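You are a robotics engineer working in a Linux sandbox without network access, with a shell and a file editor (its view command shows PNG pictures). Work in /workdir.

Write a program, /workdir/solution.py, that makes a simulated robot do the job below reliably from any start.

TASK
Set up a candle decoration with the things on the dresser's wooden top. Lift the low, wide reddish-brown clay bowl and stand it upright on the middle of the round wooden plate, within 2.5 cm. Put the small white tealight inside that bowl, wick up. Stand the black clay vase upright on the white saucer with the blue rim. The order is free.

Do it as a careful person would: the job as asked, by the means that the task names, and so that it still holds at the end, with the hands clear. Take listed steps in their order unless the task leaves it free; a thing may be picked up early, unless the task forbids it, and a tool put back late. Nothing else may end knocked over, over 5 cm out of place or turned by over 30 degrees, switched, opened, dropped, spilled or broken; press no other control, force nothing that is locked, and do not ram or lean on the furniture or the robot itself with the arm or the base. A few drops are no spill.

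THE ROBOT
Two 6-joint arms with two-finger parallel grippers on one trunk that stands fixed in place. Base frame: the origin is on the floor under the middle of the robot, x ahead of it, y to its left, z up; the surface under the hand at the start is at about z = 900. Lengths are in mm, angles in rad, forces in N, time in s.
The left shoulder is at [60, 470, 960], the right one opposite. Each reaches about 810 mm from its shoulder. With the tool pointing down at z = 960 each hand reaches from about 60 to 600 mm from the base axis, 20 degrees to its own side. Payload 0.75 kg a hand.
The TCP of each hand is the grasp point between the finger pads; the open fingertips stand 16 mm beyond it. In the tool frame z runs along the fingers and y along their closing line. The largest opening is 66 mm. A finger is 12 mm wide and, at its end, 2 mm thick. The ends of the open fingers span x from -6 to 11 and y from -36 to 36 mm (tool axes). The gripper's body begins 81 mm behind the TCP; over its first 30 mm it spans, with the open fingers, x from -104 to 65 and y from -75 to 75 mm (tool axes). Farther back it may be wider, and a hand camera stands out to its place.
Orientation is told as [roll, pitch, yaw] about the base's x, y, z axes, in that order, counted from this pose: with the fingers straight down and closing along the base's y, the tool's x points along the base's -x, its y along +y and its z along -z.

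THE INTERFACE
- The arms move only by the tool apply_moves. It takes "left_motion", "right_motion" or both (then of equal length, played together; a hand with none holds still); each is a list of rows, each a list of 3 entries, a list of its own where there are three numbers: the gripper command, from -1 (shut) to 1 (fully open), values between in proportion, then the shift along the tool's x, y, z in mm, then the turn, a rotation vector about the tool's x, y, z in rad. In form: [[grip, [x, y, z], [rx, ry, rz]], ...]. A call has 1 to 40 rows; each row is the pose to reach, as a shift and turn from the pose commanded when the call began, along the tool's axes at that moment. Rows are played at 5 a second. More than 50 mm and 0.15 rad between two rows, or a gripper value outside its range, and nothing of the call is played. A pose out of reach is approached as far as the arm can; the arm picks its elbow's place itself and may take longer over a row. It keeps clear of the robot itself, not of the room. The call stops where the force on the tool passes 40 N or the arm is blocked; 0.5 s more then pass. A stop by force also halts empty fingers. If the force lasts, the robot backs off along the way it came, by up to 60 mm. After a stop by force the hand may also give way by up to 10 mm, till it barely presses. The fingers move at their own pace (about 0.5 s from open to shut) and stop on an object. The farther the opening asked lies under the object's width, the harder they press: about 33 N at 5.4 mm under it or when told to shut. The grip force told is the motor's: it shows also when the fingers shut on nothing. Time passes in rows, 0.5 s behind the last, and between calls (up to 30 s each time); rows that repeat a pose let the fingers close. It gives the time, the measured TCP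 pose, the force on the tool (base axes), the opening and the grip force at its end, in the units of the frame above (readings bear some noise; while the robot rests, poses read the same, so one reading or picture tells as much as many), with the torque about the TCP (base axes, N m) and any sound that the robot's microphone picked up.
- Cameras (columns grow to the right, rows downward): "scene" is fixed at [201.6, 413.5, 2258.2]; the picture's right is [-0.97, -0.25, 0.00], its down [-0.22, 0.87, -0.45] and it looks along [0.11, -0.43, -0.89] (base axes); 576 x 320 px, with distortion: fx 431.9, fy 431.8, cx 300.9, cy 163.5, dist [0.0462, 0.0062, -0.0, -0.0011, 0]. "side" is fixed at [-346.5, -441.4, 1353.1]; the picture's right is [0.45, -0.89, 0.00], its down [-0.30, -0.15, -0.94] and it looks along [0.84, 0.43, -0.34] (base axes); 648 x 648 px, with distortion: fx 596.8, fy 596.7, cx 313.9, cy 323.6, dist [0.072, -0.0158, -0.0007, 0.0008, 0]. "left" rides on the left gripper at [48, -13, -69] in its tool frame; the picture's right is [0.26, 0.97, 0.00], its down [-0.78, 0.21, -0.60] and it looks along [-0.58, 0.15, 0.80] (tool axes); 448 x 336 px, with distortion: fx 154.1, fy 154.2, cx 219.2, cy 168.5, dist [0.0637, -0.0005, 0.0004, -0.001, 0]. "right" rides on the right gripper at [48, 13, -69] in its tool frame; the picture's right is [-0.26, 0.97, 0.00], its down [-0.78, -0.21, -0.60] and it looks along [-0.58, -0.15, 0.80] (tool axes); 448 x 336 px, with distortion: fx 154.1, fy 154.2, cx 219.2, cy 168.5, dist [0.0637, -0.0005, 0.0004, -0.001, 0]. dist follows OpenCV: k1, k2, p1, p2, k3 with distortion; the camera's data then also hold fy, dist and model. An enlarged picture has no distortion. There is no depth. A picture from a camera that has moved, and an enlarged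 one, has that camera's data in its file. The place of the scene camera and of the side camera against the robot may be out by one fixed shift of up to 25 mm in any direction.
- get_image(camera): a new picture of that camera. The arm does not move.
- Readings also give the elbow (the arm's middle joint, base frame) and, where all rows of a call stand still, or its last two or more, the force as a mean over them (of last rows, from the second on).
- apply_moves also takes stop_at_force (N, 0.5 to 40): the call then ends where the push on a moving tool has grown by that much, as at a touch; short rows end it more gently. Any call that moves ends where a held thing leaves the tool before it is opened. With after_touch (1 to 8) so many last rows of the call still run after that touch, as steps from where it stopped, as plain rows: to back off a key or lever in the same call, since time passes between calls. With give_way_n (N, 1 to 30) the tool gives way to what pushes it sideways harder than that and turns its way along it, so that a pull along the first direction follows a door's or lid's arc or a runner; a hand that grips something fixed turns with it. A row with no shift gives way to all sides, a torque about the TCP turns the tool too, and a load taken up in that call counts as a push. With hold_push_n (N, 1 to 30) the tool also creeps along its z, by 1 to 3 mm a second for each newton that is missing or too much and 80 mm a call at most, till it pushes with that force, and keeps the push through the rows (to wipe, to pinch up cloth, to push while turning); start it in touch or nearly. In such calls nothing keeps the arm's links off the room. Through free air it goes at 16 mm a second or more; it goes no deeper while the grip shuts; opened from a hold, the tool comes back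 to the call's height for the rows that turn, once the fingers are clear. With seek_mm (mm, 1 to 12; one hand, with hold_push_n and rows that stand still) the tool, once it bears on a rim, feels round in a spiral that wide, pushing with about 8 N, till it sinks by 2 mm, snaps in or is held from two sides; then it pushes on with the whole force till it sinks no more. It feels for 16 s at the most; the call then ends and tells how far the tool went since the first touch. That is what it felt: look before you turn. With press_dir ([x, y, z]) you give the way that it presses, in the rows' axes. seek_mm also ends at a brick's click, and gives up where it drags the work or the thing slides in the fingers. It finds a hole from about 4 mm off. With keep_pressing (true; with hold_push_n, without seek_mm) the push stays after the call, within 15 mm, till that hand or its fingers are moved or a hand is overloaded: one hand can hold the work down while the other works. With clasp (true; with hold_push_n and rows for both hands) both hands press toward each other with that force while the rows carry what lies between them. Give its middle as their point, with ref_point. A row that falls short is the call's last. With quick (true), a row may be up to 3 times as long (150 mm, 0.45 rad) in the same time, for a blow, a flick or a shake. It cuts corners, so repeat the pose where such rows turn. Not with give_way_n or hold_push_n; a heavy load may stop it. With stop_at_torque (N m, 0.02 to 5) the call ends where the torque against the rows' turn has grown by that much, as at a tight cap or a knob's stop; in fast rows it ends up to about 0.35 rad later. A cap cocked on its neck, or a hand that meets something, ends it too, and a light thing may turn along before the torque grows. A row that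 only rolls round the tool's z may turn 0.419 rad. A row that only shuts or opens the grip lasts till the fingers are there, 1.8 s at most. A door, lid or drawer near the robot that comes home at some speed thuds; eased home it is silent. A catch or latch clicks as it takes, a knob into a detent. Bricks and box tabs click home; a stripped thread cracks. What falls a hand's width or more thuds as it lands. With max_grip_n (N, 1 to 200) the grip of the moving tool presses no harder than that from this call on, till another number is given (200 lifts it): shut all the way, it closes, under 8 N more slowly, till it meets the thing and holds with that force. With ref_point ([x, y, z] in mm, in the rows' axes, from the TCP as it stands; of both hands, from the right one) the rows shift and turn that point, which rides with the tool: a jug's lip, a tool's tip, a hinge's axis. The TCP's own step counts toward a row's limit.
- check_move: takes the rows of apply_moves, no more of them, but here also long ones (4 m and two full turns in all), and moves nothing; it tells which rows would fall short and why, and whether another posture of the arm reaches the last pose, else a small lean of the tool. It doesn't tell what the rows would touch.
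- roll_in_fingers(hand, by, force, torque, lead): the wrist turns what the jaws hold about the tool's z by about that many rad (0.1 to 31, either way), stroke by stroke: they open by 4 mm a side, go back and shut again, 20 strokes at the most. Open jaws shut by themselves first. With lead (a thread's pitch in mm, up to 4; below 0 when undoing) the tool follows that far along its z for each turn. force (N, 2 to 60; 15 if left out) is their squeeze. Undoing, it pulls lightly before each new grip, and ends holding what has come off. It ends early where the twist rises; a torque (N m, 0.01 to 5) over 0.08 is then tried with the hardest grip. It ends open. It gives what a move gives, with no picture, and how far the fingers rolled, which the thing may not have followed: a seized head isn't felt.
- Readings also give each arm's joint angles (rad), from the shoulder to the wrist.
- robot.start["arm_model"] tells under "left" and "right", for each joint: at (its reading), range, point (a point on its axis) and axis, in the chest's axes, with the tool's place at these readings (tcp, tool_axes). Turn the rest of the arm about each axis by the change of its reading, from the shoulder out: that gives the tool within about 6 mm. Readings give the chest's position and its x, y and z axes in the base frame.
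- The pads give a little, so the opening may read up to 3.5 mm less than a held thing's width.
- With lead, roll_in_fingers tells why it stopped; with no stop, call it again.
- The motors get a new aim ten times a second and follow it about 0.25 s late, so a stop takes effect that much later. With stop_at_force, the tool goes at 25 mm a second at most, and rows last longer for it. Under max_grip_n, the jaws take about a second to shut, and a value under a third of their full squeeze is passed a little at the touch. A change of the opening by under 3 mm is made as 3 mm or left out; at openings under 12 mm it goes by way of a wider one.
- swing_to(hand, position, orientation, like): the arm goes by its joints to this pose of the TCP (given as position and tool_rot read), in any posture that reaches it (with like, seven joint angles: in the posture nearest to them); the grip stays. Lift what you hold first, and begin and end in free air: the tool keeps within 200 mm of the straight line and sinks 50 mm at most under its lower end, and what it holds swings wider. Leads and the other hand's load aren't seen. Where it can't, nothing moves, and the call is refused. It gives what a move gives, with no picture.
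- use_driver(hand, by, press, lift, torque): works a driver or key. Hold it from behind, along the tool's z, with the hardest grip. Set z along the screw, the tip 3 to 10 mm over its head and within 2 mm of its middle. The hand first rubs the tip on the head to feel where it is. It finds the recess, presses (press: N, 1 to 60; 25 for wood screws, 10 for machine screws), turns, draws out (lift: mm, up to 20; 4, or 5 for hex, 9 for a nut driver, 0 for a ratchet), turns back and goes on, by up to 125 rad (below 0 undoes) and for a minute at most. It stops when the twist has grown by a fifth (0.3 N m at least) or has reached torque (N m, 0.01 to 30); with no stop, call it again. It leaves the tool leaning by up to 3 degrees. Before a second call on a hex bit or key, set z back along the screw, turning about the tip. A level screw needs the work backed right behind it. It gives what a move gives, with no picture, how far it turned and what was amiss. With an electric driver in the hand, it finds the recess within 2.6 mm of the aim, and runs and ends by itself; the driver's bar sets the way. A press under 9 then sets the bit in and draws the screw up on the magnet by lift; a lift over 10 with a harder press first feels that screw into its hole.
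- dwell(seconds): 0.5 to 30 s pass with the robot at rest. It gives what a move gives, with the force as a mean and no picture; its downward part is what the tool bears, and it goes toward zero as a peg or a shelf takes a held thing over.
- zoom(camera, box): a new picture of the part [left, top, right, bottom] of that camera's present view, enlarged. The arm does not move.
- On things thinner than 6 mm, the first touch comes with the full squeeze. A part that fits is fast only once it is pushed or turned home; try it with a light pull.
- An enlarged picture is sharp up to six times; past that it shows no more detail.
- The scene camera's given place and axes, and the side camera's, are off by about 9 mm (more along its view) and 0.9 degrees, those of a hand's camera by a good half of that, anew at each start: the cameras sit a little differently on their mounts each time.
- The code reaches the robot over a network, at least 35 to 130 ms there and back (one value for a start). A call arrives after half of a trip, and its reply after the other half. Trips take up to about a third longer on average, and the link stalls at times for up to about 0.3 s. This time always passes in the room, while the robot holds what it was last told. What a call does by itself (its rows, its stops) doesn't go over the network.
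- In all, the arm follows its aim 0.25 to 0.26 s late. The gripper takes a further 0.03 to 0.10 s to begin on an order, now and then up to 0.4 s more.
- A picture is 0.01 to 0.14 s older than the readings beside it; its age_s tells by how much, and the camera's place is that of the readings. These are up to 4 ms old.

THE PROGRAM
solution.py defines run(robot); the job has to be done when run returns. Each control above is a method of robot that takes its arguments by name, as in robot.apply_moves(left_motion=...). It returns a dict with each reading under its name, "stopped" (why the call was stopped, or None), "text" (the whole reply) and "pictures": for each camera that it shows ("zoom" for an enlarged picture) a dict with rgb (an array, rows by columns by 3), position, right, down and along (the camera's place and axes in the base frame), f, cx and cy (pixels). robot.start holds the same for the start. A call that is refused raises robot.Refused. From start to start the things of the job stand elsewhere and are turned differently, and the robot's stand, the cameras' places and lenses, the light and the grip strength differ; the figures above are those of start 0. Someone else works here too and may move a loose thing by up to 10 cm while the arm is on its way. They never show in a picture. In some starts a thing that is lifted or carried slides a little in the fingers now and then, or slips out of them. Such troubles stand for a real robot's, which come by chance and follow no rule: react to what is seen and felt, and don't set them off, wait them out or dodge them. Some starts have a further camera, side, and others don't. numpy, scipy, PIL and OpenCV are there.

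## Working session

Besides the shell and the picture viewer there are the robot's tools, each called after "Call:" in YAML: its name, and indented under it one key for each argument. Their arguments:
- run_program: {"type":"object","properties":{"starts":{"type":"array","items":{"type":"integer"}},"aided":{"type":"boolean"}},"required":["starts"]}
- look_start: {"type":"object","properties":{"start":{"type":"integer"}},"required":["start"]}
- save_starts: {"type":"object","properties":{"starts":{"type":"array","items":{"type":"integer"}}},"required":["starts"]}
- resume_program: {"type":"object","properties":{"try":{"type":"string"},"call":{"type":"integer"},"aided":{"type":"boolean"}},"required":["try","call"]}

Start 0 reads:
time: 0.0
left_position: [396.7, 469.5, 1114.1]
left_tool_rot: [0.001, 0.011, 0.002]
left_contact_force: [0.3, -0.4, 0.3]
left_ft_torque: [0.01, -0.01, 0.03]
left_finger_gap: 65.9
left_finger_force: 0.1
left_joint angles: [0.002, -0.054, 0.0, 1.454, -0.002, 1.754, 0.002]
left_elbow: [103.0, 470.0, 1262.8]
right_position: [327.2, -260.9, 1119.6]
right_tool_rot: [-0.007, 0.005, 0.002]
right_contact_force: [-0.6, 0.2, -0.7]
right_ft_torque: [-0.01, -0.01, 0.05]
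right_finger_gap: 65.9
right_finger_force: 0.0
right_joint angles: [0.665, -0.044, 0.0, 1.422, -0.002, 1.772, 0.661]
right_elbow: [96.9, -440.9, 1262.0]
chest position: [-0.0, 0.2, 960.0]
chest axes: [[1.0, 0.0, 0.0], [0.0, 1.0, 0.0], [0.0, 0.0, 1.0]]
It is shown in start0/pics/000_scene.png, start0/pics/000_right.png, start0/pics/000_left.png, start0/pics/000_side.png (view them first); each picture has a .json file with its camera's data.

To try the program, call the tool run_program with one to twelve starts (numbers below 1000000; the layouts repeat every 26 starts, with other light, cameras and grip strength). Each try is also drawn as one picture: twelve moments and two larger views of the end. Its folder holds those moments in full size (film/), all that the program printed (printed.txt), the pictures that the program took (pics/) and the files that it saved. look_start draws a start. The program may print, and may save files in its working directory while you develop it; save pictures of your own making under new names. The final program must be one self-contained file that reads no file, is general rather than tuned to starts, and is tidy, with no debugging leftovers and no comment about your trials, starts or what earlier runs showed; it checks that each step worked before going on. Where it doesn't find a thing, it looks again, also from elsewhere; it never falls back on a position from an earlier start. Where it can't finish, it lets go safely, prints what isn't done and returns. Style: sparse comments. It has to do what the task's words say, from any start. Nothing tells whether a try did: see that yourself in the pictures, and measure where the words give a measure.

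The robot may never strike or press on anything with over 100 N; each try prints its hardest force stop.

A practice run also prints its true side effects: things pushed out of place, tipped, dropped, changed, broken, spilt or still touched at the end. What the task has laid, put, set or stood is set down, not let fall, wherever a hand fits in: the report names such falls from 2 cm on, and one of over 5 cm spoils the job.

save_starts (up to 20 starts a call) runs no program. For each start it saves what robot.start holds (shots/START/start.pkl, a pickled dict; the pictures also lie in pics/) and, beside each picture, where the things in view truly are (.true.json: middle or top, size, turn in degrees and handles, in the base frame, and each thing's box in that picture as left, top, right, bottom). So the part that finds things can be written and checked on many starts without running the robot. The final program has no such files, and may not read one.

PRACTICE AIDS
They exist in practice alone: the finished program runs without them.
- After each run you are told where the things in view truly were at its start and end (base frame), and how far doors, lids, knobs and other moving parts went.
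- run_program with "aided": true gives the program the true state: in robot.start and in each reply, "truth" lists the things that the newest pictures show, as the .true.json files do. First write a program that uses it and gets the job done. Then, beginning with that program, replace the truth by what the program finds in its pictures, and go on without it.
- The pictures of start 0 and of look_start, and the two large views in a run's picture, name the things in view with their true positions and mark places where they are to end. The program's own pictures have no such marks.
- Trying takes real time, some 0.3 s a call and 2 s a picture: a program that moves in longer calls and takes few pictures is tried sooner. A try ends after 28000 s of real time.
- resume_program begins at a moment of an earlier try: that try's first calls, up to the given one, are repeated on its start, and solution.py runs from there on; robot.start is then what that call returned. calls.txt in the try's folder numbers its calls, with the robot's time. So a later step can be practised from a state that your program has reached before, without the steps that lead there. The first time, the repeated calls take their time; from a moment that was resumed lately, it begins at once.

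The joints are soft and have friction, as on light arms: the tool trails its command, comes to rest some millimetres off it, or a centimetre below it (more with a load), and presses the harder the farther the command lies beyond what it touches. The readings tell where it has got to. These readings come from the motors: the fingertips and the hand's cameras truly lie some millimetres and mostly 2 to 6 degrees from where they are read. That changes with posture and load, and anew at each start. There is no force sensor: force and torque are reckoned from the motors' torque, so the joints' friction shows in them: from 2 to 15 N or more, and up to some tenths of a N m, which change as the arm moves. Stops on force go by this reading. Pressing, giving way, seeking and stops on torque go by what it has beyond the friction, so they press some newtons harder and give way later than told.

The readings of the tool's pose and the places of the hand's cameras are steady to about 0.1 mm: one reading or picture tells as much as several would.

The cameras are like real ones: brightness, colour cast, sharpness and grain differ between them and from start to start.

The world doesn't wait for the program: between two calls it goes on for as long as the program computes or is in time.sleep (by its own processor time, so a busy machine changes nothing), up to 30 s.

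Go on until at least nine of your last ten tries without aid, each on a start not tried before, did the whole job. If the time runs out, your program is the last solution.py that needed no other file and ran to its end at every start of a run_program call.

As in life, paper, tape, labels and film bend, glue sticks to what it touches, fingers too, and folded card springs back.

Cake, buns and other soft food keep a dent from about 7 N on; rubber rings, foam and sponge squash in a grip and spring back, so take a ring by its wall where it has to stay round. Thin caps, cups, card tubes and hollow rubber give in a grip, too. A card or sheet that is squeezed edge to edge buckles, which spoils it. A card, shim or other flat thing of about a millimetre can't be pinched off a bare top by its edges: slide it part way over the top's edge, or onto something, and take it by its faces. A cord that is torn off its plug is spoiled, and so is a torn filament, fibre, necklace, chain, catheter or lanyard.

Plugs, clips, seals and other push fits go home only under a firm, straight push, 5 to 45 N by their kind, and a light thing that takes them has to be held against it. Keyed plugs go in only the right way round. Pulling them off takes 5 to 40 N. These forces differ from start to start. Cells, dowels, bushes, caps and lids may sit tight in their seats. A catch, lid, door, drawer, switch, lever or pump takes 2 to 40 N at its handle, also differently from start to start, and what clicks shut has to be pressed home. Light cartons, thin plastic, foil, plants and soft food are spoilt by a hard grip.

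```bash
cd /workdir; ls -laR . | head -50; for f in start0/pics/*.json; do echo $f; cat $f; echo; done; nproc; free -g; python3 -V; pip list 2>/dev/null
```

```text
.:
total 16
drwxr-xr-x  4 agent agent 4096 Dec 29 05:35 .
drwxr-xr-x 22 root  root  4096 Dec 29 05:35 ..
drwxr-xr-x  2 agent agent 4096 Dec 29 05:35 pics
drwxr-xr-x  3 agent agent 4096 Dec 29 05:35 start0

./pics:
total 8
drwxr-xr-x 2 agent agent 4096 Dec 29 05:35 .
drwxr-xr-x 4 agent agent 4096 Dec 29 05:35 ..

./start0:
total 12
drwxr-xr-x 3 agent agent 4096 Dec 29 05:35 .
drwxr-xr-x 4 agent agent 4096 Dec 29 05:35 ..
drwxr-xr-x 2 agent agent 4096 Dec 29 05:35 pics

./start0/pics:
total 1372
drwxr-xr-x 2 agent agent   4096 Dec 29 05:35 .
drwxr-xr-x 3 agent agent   4096 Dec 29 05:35 ..
-rw-r--r-- 1 agent agent    274 Jan  1  1970 000_left.json
-rw-r--r-- 1 agent agent 227308 Jan  1  1970 000_left.png
-rw-r--r-- 1 agent agent    275 Jan  1  1970 000_right.json
-rw-r--r-- 1 agent agent 242195 Jan  1  1970 000_right.png
-rw-r--r-- 1 agent agent    273 Jan  1  1970 000_scene.json
-rw-r--r-- 1 agent agent 290753 Jan  1  1970 000_scene.png
-rw-r--r-- 1 agent agent    275 Jan  1  1970 000_side.json
-rw-r--r-- 1 agent agent 610367 Jan  1  1970 000_side.png
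start0/pics/000_left.json
{"position": [349.4, 458.0, 1182.9], "right": [-0.2568, 0.9664, 0.0039], "down": [0.7822, 0.2055, 0.5882], "along": [0.5676, 0.1541, -0.8087], "f": 154.1, "cx": 219.2, "cy": 168.5, "fy": 154.2, "dist": [0.0637, -0.0005, 0.0004, -0.001, 0], "model": "radial", "age_s": 0.031}
start0/pics/000_right.json
{"position": [280.2, -247.0, 1189.4], "right": [0.2543, 0.9671, -0.0078], "down": [0.7799, -0.2003, 0.593], "along": [0.572, -0.1569, -0.8052], "f": 154.1, "cx": 219.2, "cy": 168.5, "fy": 154.2, "dist": [0.0637, -0.0005, 0.0004, -0.001, 0], "model": "radial", "age_s": 0.031}
start0/pics/000_scene.json
{"position": [201.6, 413.5, 2258.2], "right": [-0.9694, -0.2454, 0.0], "down": [-0.2195, 0.8671, -0.4471], "along": [0.1097, -0.4334, -0.8945], "f": 431.9, "cx": 300.9, "cy": 163.5, "fy": 431.8, "dist": [0.0462, 0.0062, -0.0, -0.0011, 0], "model": "radial", "age_s": 0.016}
start0/pics/000_side.json
{"position": [-346.5, -441.4, 1353.1], "right": [0.4524, -0.8918, 0.0], "down": [-0.3024, -0.1534, -0.9408], "along": [0.839, 0.4256, -0.3391], "f": 596.8, "cx": 313.9, "cy": 323.6, "fy": 596.7, "dist": [0.072, -0.0158, -0.0007, 0.0008, 0], "model": "radial", "age_s": 0.024}
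2
               total        used        free      shared  buff/cache   available
Mem:               3           0           3           0           0           3
Swap:              0           0           0
Python 3.13.15
```

View /workdir/start0/pics/000_scene.png

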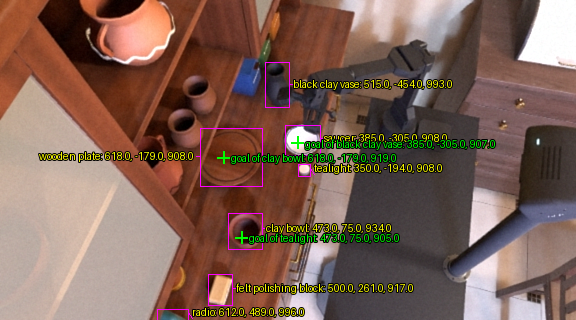

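View /workdir/start0/pics/000_side.png

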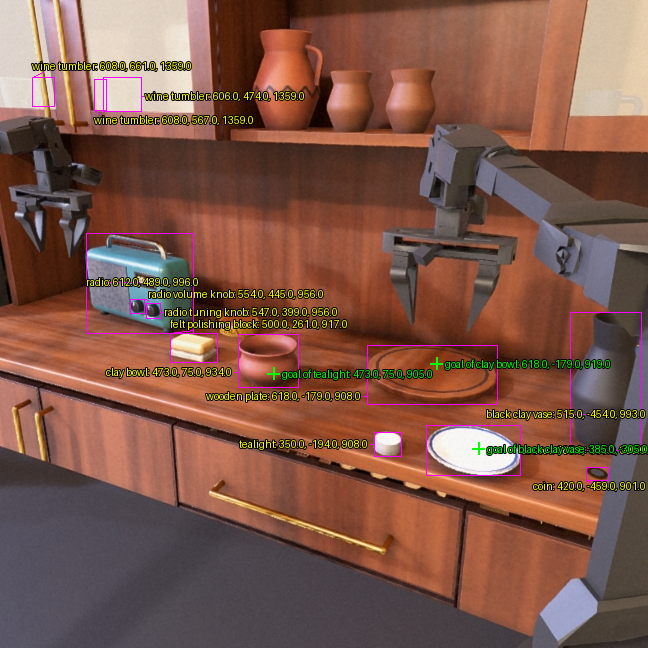

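View /workdir/start0/pics/000_left.png

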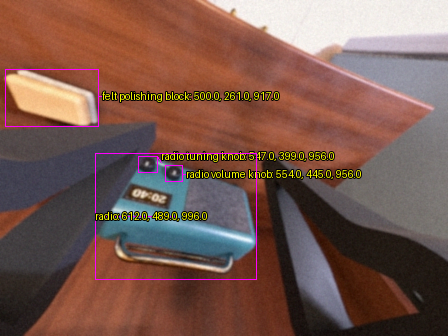

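View /workdir/start0/pics/000_right.png

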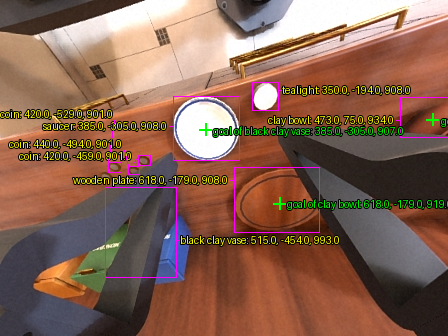

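Call:
save_starts:
  starts: [0,1,2,3,4,5,6,7,8,9,10,11,12,13,14,15,16,17,18,19]

```text
shots/0: start.pkl, pics/000_scene.true.json, pics/000_right.true.json, pics/000_left.true.json, pics/000_side.true.json
shots/1: start.pkl, pics/000_scene.true.json, pics/000_right.true.json, pics/000_left.true.json, pics/000_side.true.json
shots/2: start.pkl, pics/000_scene.true.json, pics/000_right.true.json, pics/000_left.true.json, pics/000_side.true.json
shots/3: start.pkl, pics/000_scene.true.json, pics/000_right.true.json, pics/000_left.true.json, pics/000_side.true.json
shots/4: start.pkl, pics/000_scene.true.json, pics/000_right.true.json, pics/000_left.true.json, pics/000_side.true.json
shots/5: start.pkl, pics/000_scene.true.json, pics/000_right.true.json, pics/000_left.true.json, pics/000_side.true.json
shots/6: start.pkl, pics/000_scene.true.json, pics/000_right.true.json, pics/000_left.true.json, pics/000_side.true.json
shots/7: start.pkl, pics/000_scene.true.json, pics/000_right.true.json, pics/000_left.true.json, pics/000_side.true.json
shots/8: start.pkl, pics/000_scene.true.json, pics/000_right.true.json, pics/000_left.true.json, pics/000_side.true.json
shots/9: start.pkl, pics/000_scene.true.json, pics/000_right.true.json, pics/000_left.true.json, pics/000_side.true.json
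shots/10: start.pkl, pics/000_scene.true.json, pics/000_right.true.json, pics/000_left.true.json, pics/000_side.true.json
shots/11: start.pkl, pics/000_scene.true.json, pics/000_right.true.json, pics/000_left.true.json, pics/000_side.true.json
shots/12: start.pkl, pics/000_scene.true.json, pics/000_right.true.json, pics/000_left.true.json, pics/000_side.true.json
shots/13: start.pkl, pics/000_scene.true.json, pics/000_right.true.json, pics/000_left.true.json, pics/000_side.true.json
shots/14: start.pkl, pics/000_scene.true.json, pics/000_right.true.json, pics/000_left.true.json, pics/000_side.true.json
shots/15: start.pkl, pics/000_scene.true.json, pics/000_right.true.json, pics/000_left.true.json, pics/000_side.true.json
shots/16: start.pkl, pics/000_scene.true.json, pics/000_right.true.json, pics/000_left.true.json, pics/000_side.true.json
shots/17: start.pkl, pics/000_scene.true.json, pics/000_right.true.json, pics/000_left.true.json, pics/000_side.true.json
start 18: the simulator could not run this start; take another
shots/19: start.pkl, pics/000_scene.true.json, pics/000_right.true.json, pics/000_left.true.json, pics/000_side.true.json
```

Call:
save_starts:
  starts: [20,21,22,23,24,25,26,27,28,29,30,31,32,33,34,35,36,37,38,39]

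```text
shots/20: start.pkl, pics/000_scene.true.json, pics/000_right.true.json, pics/000_left.true.json, pics/000_side.true.json
shots/21: start.pkl, pics/000_scene.true.json, pics/000_right.true.json, pics/000_left.true.json, pics/000_side.true.json
shots/22: start.pkl, pics/000_scene.true.json, pics/000_right.true.json, pics/000_left.true.json, pics/000_side.true.json
shots/23: start.pkl, pics/000_scene.true.json, pics/000_right.true.json, pics/000_left.true.json, pics/000_side.true.json
shots/24: start.pkl, pics/000_scene.true.json, pics/000_right.true.json, pics/000_left.true.json, pics/000_side.true.json
shots/25: start.pkl, pics/000_scene.true.json, pics/000_right.true.json, pics/000_left.true.json, pics/000_side.true.json
shots/26: start.pkl, pics/000_scene.true.json, pics/000_right.true.json, pics/000_left.true.json, pics/000_side.true.json
shots/27: start.pkl, pics/000_scene.true.json, pics/000_right.true.json, pics/000_left.true.json, pics/000_side.true.json
shots/28: start.pkl, pics/000_scene.true.json, pics/000_right.true.json, pics/000_left.true.json, pics/000_side.true.json
shots/29: start.pkl, pics/000_scene.true.json, pics/000_right.true.json, pics/000_left.true.json, pics/000_side.true.json
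shots/30: start.pkl, pics/000_scene.true.json, pics/000_right.true.json, pics/000_left.true.json, pics/000_side.true.json
shots/31: start.pkl, pics/000_scene.true.json, pics/000_right.true.json, pics/000_left.true.json, pics/000_side.true.json
shots/32: start.pkl, pics/000_scene.true.json, pics/000_right.true.json, pics/000_left.true.json, pics/000_side.true.json
shots/33: start.pkl, pics/000_scene.true.json, pics/000_right.true.json, pics/000_left.true.json, pics/000_side.true.json
shots/34: start.pkl, pics/000_scene.true.json, pics/000_right.true.json, pics/000_left.true.json, pics/000_side.true.json
shots/35: start.pkl, pics/000_scene.true.json, pics/000_right.true.json, pics/000_left.true.json, pics/000_side.true.json
shots/36: start.pkl, pics/000_scene.true.json, pics/000_right.true.json, pics/000_left.true.json, pics/000_side.true.json
shots/37: start.pkl, pics/000_scene.true.json, pics/000_right.true.json, pics/000_left.true.json, pics/000_side.true.json
shots/38: start.pkl, pics/000_scene.true.json, pics/000_right.true.json, pics/000_left.true.json, pics/000_side.true.json
shots/39: start.pkl, pics/000_scene.true.json, pics/000_right.true.json, pics/000_left.true.json, pics/000_side.true.json
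```

```bash
cd /workdir; ls -R shots/0; cat shots/0/pics/000_scene.true.json; echo; cat shots/0/pics/000_side.true.json; echo; python3 -c "
import pickle
s=pickle.load(open('shots/0/start.pkl','rb'))
for k,v in s.items():
    if k=='pictures':
        for c,p in v.items():
            print(c,{a:(b if a!='rgb' else (b.shape,b.dtype)) for a,b in p.items()})
    else: print(k,':',v)
"; python3 -c "
import numpy, scipy, cv2, PIL
print(numpy.__version__, scipy.__version__, cv2.__version__, PIL.__version__)
"; python3 -c "import matplotlib"; python3 -c "import sklearn"; python3 -c "import torch"; which gcc g++ cc
```

```text
shots/0:
pics
start.pkl

shots/0/pics:
000_left.json
000_left.png
000_left.true.json
000_right.json
000_right.png
000_right.true.json
000_scene.json
000_scene.png
000_scene.true.json
000_side.json
000_side.png
000_side.true.json
{"time_s": 0.0, "things": [{"name": "clay bowl", "centre": [473.0, 75.0, 934.0], "size": [105.0, 91.0, 67.0], "yaw": 14.0, "tilt": 0, "foot_top_z": [900.0, 967.0], "box": [228, 213, 262, 249]}, {"name": "wooden plate", "centre": [618.0, -179.0, 908.0], "size": [228.0, 228.0, 16.0], "yaw": 177.0, "tilt": 0, "foot_top_z": [900.0, 916.0], "box": [200, 128, 262, 186]}, {"name": "tealight", "centre": [350.0, -194.0, 908.0], "size": [38.0, 38.0, 16.0], "yaw": 118.0, "tilt": 0, "foot_top_z": [900.0, 916.0], "box": [298, 164, 310, 176]}, {"name": "clay bowl", "top": [473.0, 75.0, 905.0], "size": [52.0, 52.0], "yaw": 14.0}, {"name": "black clay vase", "centre": [515.0, -454.0, 993.0], "size": [90.0, 78.0, 186.0], "yaw": -75.0, "tilt": 0, "foot_top_z": [900.0, 1086.0], "box": [265, 62, 289, 107]}, {"name": "saucer", "centre": [385.0, -305.0, 908.0], "size": [124.0, 124.0, 16.0], "yaw": -83.0, "tilt": 0, "foot_top_z": [900.0, 916.0], "box":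 [285, 125, 320, 155]}, {"name": "radio volume knob", "centre": [554.0, 445.0, 956.0], "handles": [[552.0, 445.0, 956.0]], "moves": "turns", "axis": [0.99, -0.14, 0.0], "pivot": [562.0, 444.0, 956.0], "now": 0.0, "shut_open": [0.0, 270.0]}, {"name": "radio tuning knob", "centre": [547.0, 399.0, 956.0], "handles": [[546.0, 399.0, 956.0]], "moves": "turns", "axis": [0.99, -0.14, 0.0], "pivot": [556.0, 397.0, 956.0], "now": 0.0, "shut_open": [0.0, 270.0]}, {"name": "radio", "centre": [612.0, 489.0, 996.0], "size": [260.0, 86.0, 192.0], "yaw": -98.0, "tilt": 0, "foot_top_z": [900.0, 1092.0], "handles": [[612.0, 489.0, 1084.0]], "box": [157, 309, 188, 329]}, {"name": "felt polishing block", "centre": [500.0, 261.0, 917.0], "size": [80.0, 50.0, 34.0], "yaw": -90.0, "tilt": 0, "foot_top_z": [900.0, 934.0], "box": [208, 274, 232, 305]}, {"name": "coin", "centre": [420.0, -459.0, 901.0], "size": [25.0, 25.0, 2.0], "yaw": -90.0, "tilt": 0, "foot_top_z": [900.0, 902.0]}, {"name": "wine tumbler", "centre": [606.0, 474.0, 1359.0], "size": [72.0, 72.0, 85.0], "yaw": -72.0, "tilt": 0, "foot_top_z": [1316.0, 1401.0]}, {"name": "wine tumbler", "centre": [608.0, 567.0, 1359.0], "size": [72.0, 72.0, 85.0], "yaw": -110.0, "tilt": 0, "foot_top_z": [1316.0, 1401.0]}, {"name": "coin", "centre": [440.0, -494.0, 901.0], "size": [25.0, 25.0, 2.0], "yaw": -90.0, "tilt": 0, "foot_top_z": [900.0, 902.0]}, {"name": "coin", "centre": [420.0, -529.0, 901.0], "size": [25.0, 25.0, 2.0], "yaw": -90.0, "tilt": 0, "foot_top_z": [900.0, 902.0]}, {"name": "wine tumbler", "centre": [608.0, 661.0, 1359.0], "size": [72.0, 72.0, 85.0], "yaw": -89.0, "tilt": 0, "foot_top_z": [1316.0, 1401.0]}]}
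{"time_s": 0.0, "things": [{"name": "clay bowl", "centre": [473.0, 75.0, 934.0], "size": [105.0, 91.0, 67.0], "yaw": 14.0, "tilt": 0, "foot_top_z": [900.0, 967.0], "box": [238, 334, 298, 387]}, {"name": "wooden plate", "centre": [618.0, -179.0, 908.0], "size": [228.0, 228.0, 16.0], "yaw": 177.0, "tilt": 0, "foot_top_z": [900.0, 916.0], "box": [367, 345, 497, 404]}, {"name": "tealight", "centre": [350.0, -194.0, 908.0], "size": [38.0, 38.0, 16.0], "yaw": 118.0, "tilt": 0, "foot_top_z": [900.0, 916.0], "box": [374, 432, 401, 456]}, {"name": "clay bowl", "top": [473.0, 75.0, 905.0], "size": [52.0, 52.0], "yaw": 14.0}, {"name": "black clay vase", "centre": [515.0, -454.0, 993.0], "size": [90.0, 78.0, 186.0], "yaw": -75.0, "tilt": 0, "foot_top_z": [900.0, 1086.0], "box": [570, 312, 641, 450]}, {"name": "saucer", "centre": [385.0, -305.0, 908.0], "size": [124.0, 124.0, 16.0], "yaw": -83.0, "tilt": 0, "foot_top_z": [900.0, 916.0], "box": [426, 425, 520, 475]}, {"name": "radio volume knob", "centre": [554.0, 445.0, 956.0], "handles": [[552.0, 445.0, 956.0]], "moves": "turns", "axis": [0.99, -0.14, 0.0], "pivot": [562.0, 444.0, 956.0], "now": 0.0, "shut_open": [0.0, 270.0], "box": [130, 299, 144, 313]}, {"name": "radio tuning knob", "centre": [547.0, 399.0, 956.0], "handles": [[546.0, 399.0, 956.0]], "moves": "turns", "axis": [0.99, -0.14, 0.0], "pivot": [556.0, 397.0, 956.0], "now": 0.0, "shut_open": [0.0, 270.0], "box": [146, 303, 160, 318]}, {"name": "radio", "centre": [612.0, 489.0, 996.0], "size": [260.0, 86.0, 192.0], "yaw": -98.0, "tilt": 0, "foot_top_z": [900.0, 1092.0], "handles": [[612.0, 489.0, 1084.0]], "box": [86, 233, 193, 333]}, {"name": "felt polishing block", "centre": [500.0, 261.0, 917.0], "size": [80.0, 50.0, 34.0], "yaw": -90.0, "tilt": 0, "foot_top_z": [900.0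, 934.0], "box": [170, 333, 217, 362]}, {"name": "coin", "centre": [420.0, -459.0, 901.0], "size": [25.0, 25.0, 2.0], "yaw": -90.0, "tilt": 0, "foot_top_z": [900.0, 902.0], "box": [586, 467, 608, 480]}, {"name": "wine tumbler", "centre": [606.0, 474.0, 1359.0], "size": [72.0, 72.0, 85.0], "yaw": -72.0, "tilt": 0, "foot_top_z": [1316.0, 1401.0], "box": [103, 77, 141, 111]}, {"name": "wine tumbler", "centre": [608.0, 567.0, 1359.0], "size": [72.0, 72.0, 85.0], "yaw": -110.0, "tilt": 0, "foot_top_z": [1316.0, 1401.0], "box": [94, 79, 106, 110]}, {"name": "coin", "centre": [440.0, -494.0, 901.0], "size": [25.0, 25.0, 2.0], "yaw": -90.0, "tilt": 0, "foot_top_z": [900.0, 902.0]}, {"name": "coin", "centre": [420.0, -529.0, 901.0], "size": [25.0, 25.0, 2.0], "yaw": -90.0, "tilt": 0, "foot_top_z": [900.0, 902.0]}, {"name": "wine tumbler", "centre": [608.0, 661.0, 1359.0], "size": [72.0, 72.0, 85.0], "yaw": -89.0, "tilt": 0, "foot_top_z": [1316.0, 1401.0], "box": [32, 77, 54, 106]}]}
stopped : None
text : time: 0.0
left_position: [396.7, 469.5, 1114.1]
left_tool_rot: [0.001, 0.011, 0.002]
left_contact_force: [0.3, -0.4, 0.3]
left_ft_torque: [0.01, -0.01, 0.03]
left_finger_gap: 65.9
left_finger_force: 0.1
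left_joint angles: [0.002, -0.054, 0.0, 1.454, -0.002, 1.754, 0.002]
left_elbow: [103.0, 470.0, 1262.8]
right_position: [327.2, -260.9, 1119.6]
right_tool_rot: [-0.007, 0.005, 0.002]
right_contact_force: [-0.6, 0.2, -0.7]
right_ft_torque: [-0.01, -0.01, 0.05]
right_finger_gap: 65.9
right_finger_force: 0.0
right_joint angles: [0.665, -0.044, 0.0, 1.422, -0.002, 1.772, 0.661]
right_elbow: [96.9, -440.9, 1262.0]
chest position: [-0.0, 0.2, 960.0]
chest axes: [[1.0, 0.0, 0.0], [0.0, 1.0, 0.0], [0.0, 0.0, 1.0]]
time : 0.0
left_position : [396.7, 469.5, 1114.1]
left_tool_rot : [0.001, 0.011, 0.002]
left_contact_force : [0.3, -0.4, 0.3]
left_ft_torque : [0.01, -0.01, 0.03]
left_finger_gap : 65.9
left_finger_force : 0.1
left_joint angles : [0.002, -0.054, 0.0, 1.454, -0.002, 1.754, 0.002]
left_elbow : [103.0, 470.0, 1262.8]
right_position : [327.2, -260.9, 1119.6]
right_tool_rot : [-0.007, 0.005, 0.002]
right_contact_force : [-0.6, 0.2, -0.7]
right_ft_torque : [-0.01, -0.01, 0.05]
right_finger_gap : 65.9
right_finger_force : 0.0
right_joint angles : [0.665, -0.044, 0.0, 1.422, -0.002, 1.772, 0.661]
right_elbow : [96.9, -440.9, 1262.0]
chest position : [-0.0, 0.2, 960.0]
chest axes : [[1.0, 0.0, 0.0], [0.0, 1.0, 0.0], [0.0, 0.0, 1.0]]
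scene {'position': array([ 201.6,  413.5, 2258.2]), 'right': array([-0.9694, -0.2454,  0.    ]), 'down': array([-0.2195,  0.8671, -0.4471]), 'along': array([ 0.1097, -0.4334, -0.8945]), 'f': 431.9, 'cx': 300.9, 'cy': 163.5, 'fy': 431.8, 'dist': array([ 0.0462,  0.0062, -0.    , -0.0011,  0.    ]), 'model': 'radial', 'age_s': 0.016, 'rgb': ((320, 576, 3), dtype('uint8'))}
right {'position': array([ 280.2, -247. , 1189.4]), 'right': array([ 0.2543,  0.9671, -0.0078]), 'down': array([ 0.7799, -0.2003,  0.593 ]), 'along': array([ 0.572 , -0.1569, -0.8052]), 'f': 154.1, 'cx': 219.2, 'cy': 168.5, 'fy': 154.2, 'dist': array([ 0.0637, -0.0005,  0.0004, -0.001 ,  0.    ]), 'model': 'radial', 'age_s': 0.031, 'rgb': ((336, 448, 3), dtype('uint8'))}
left {'position': array([ 349.4,  458. , 1182.9]), 'right': array([-0.2568,  0.9664,  0.0039]), 'down': array([0.7822, 0.2055, 0.5882]), 'along': array([ 0.5676,  0.1541, -0.8087]), 'f': 154.1, 'cx': 219.2, 'cy': 168.5, 'fy': 154.2, 'dist': array([ 0.0637, -0.0005,  0.0004, -0.001 ,  0.    ]), 'model': 'radial', 'age_s': 0.031, 'rgb': ((336, 448, 3), dtype('uint8'))}
side {'position': array([-346.5, -441.4, 1353.1]), 'right': array([ 0.4524, -0.8918,  0.    ]), 'down': array([-0.3024, -0.1534, -0.9408]), 'along': array([ 0.839 ,  0.4256, -0.3391]), 'f': 596.8, 'cx': 313.9, 'cy': 323.6, 'fy': 596.7, 'dist': array([ 0.072 , -0.0158, -0.0007,  0.0008,  0.    ]), 'model': 'radial', 'age_s': 0.024, 'rgb': ((648, 648, 3), dtype('uint8'))}
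arm_model : {'left': {'at': [0.00192, -0.05463, 0.0, 1.45421, -0.00122, 1.75318, 0.00192], 'range': [[-3.05433, 3.05433], [-1.81514, 1.22173], [0.0, 0.0], [0.03491, 3.10669], [-3.05433, 3.05433], [-1.8326, 2.19911], [-3.05433, 3.05433]], 'point': [[60.0, 470.0, -48.1], [60.0, 470.0, 0.0], [60.0, 470.0, 0.0], [103.1, 469.9, 302.8], [300.2, 469.5, 336.9], [398.7, 469.3, 353.9], [397.5, 469.5, 249.2]], 'axis': [[0.0, 0.0, -1.0], [0.002, 1.0, 0.0], [0.0, 0.0, 0.0], [0.002, 1.0, 0.0], [-0.9854, 0.0019, -0.1703], [0.0018, 1.0, 0.0012], [0.0113, -0.0012, 0.9999]], 'slides': [False, False, False, False, False, False, False], 'tcp': [396.5, 469.6, 154.2], 'tool_axes': [[-0.9999, -0.0009, 0.0105], [-0.0009, 1.0, 0.0012], [-0.0105, 0.0012, -0.9999]]}, 'right': {'at': [0.66462, -0.04311, 0.0, 1.42244, -0.00087, 1.77133, 0.66183], 'range': [[-3.05433, 3.05433], [-1.81514, 1.22173], [0.0, 0.0], [0.03491, 3.10669], [-3.05433, 3.05433], [-1.8326, 2.19911], [-3.05433, 3.05433]], 'point': [[60.0, -470.0, -48.0], [60.0, -470.0, 0.0], [60.0, -470.0, 0.0], [96.7, -441.3, 302.3], [251.2, -320.2, 340.3], [328.5, -259.6, 359.4], [327.8, -260.3, 254.6]], 'axis': [[0.0, 0.0, 1.0], [-0.6168, 0.7871, 0.0], [0.0, 0.0, 0.0], [-0.6168, 0.7871, 0.0], [0.7728, 0.6055, 0.1903], [-0.6166, 0.7872, -0.0009], [-0.0066, -0.0063, -1.0]], 'slides': [False, False, False, False, False, False, False], 'tcp': [327.3, -260.9, 159.6], 'tool_axes': [[-1.0, -0.0018, 0.0058], [-0.0018, 1.0, -0.0063], [-0.0058, -0.0063, -1.0]]}}
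2.3.5 1.16.1 4.12.0 12.3.0Traceback (most recent call last):
  File "<string>", line 1, in <module>
    import matplotlib
ModuleNotFoundError: No module named 'matplotlib'
Traceback (most recent call last):
  File "<string>", line 1, in <module>
    import sklearn
ModuleNotFoundError: No module named 'sklearn'
Traceback (most recent call last):
  File "<string>", line 1, in <module>
    import torch
ModuleNotFoundError: No module named 'torch'
which: no gcc in (/usr/local/sbin:/usr/local/bin:/usr/sbin:/usr/bin:/sbin:/bin)
which: no g++ in (/usr/local/sbin:/usr/local/bin:/usr/sbin:/usr/bin:/sbin:/bin)
which: no cc in (/usr/local/sbin:/usr/local/bin:/usr/sbin:/usr/bin:/sbin:/bin)
```

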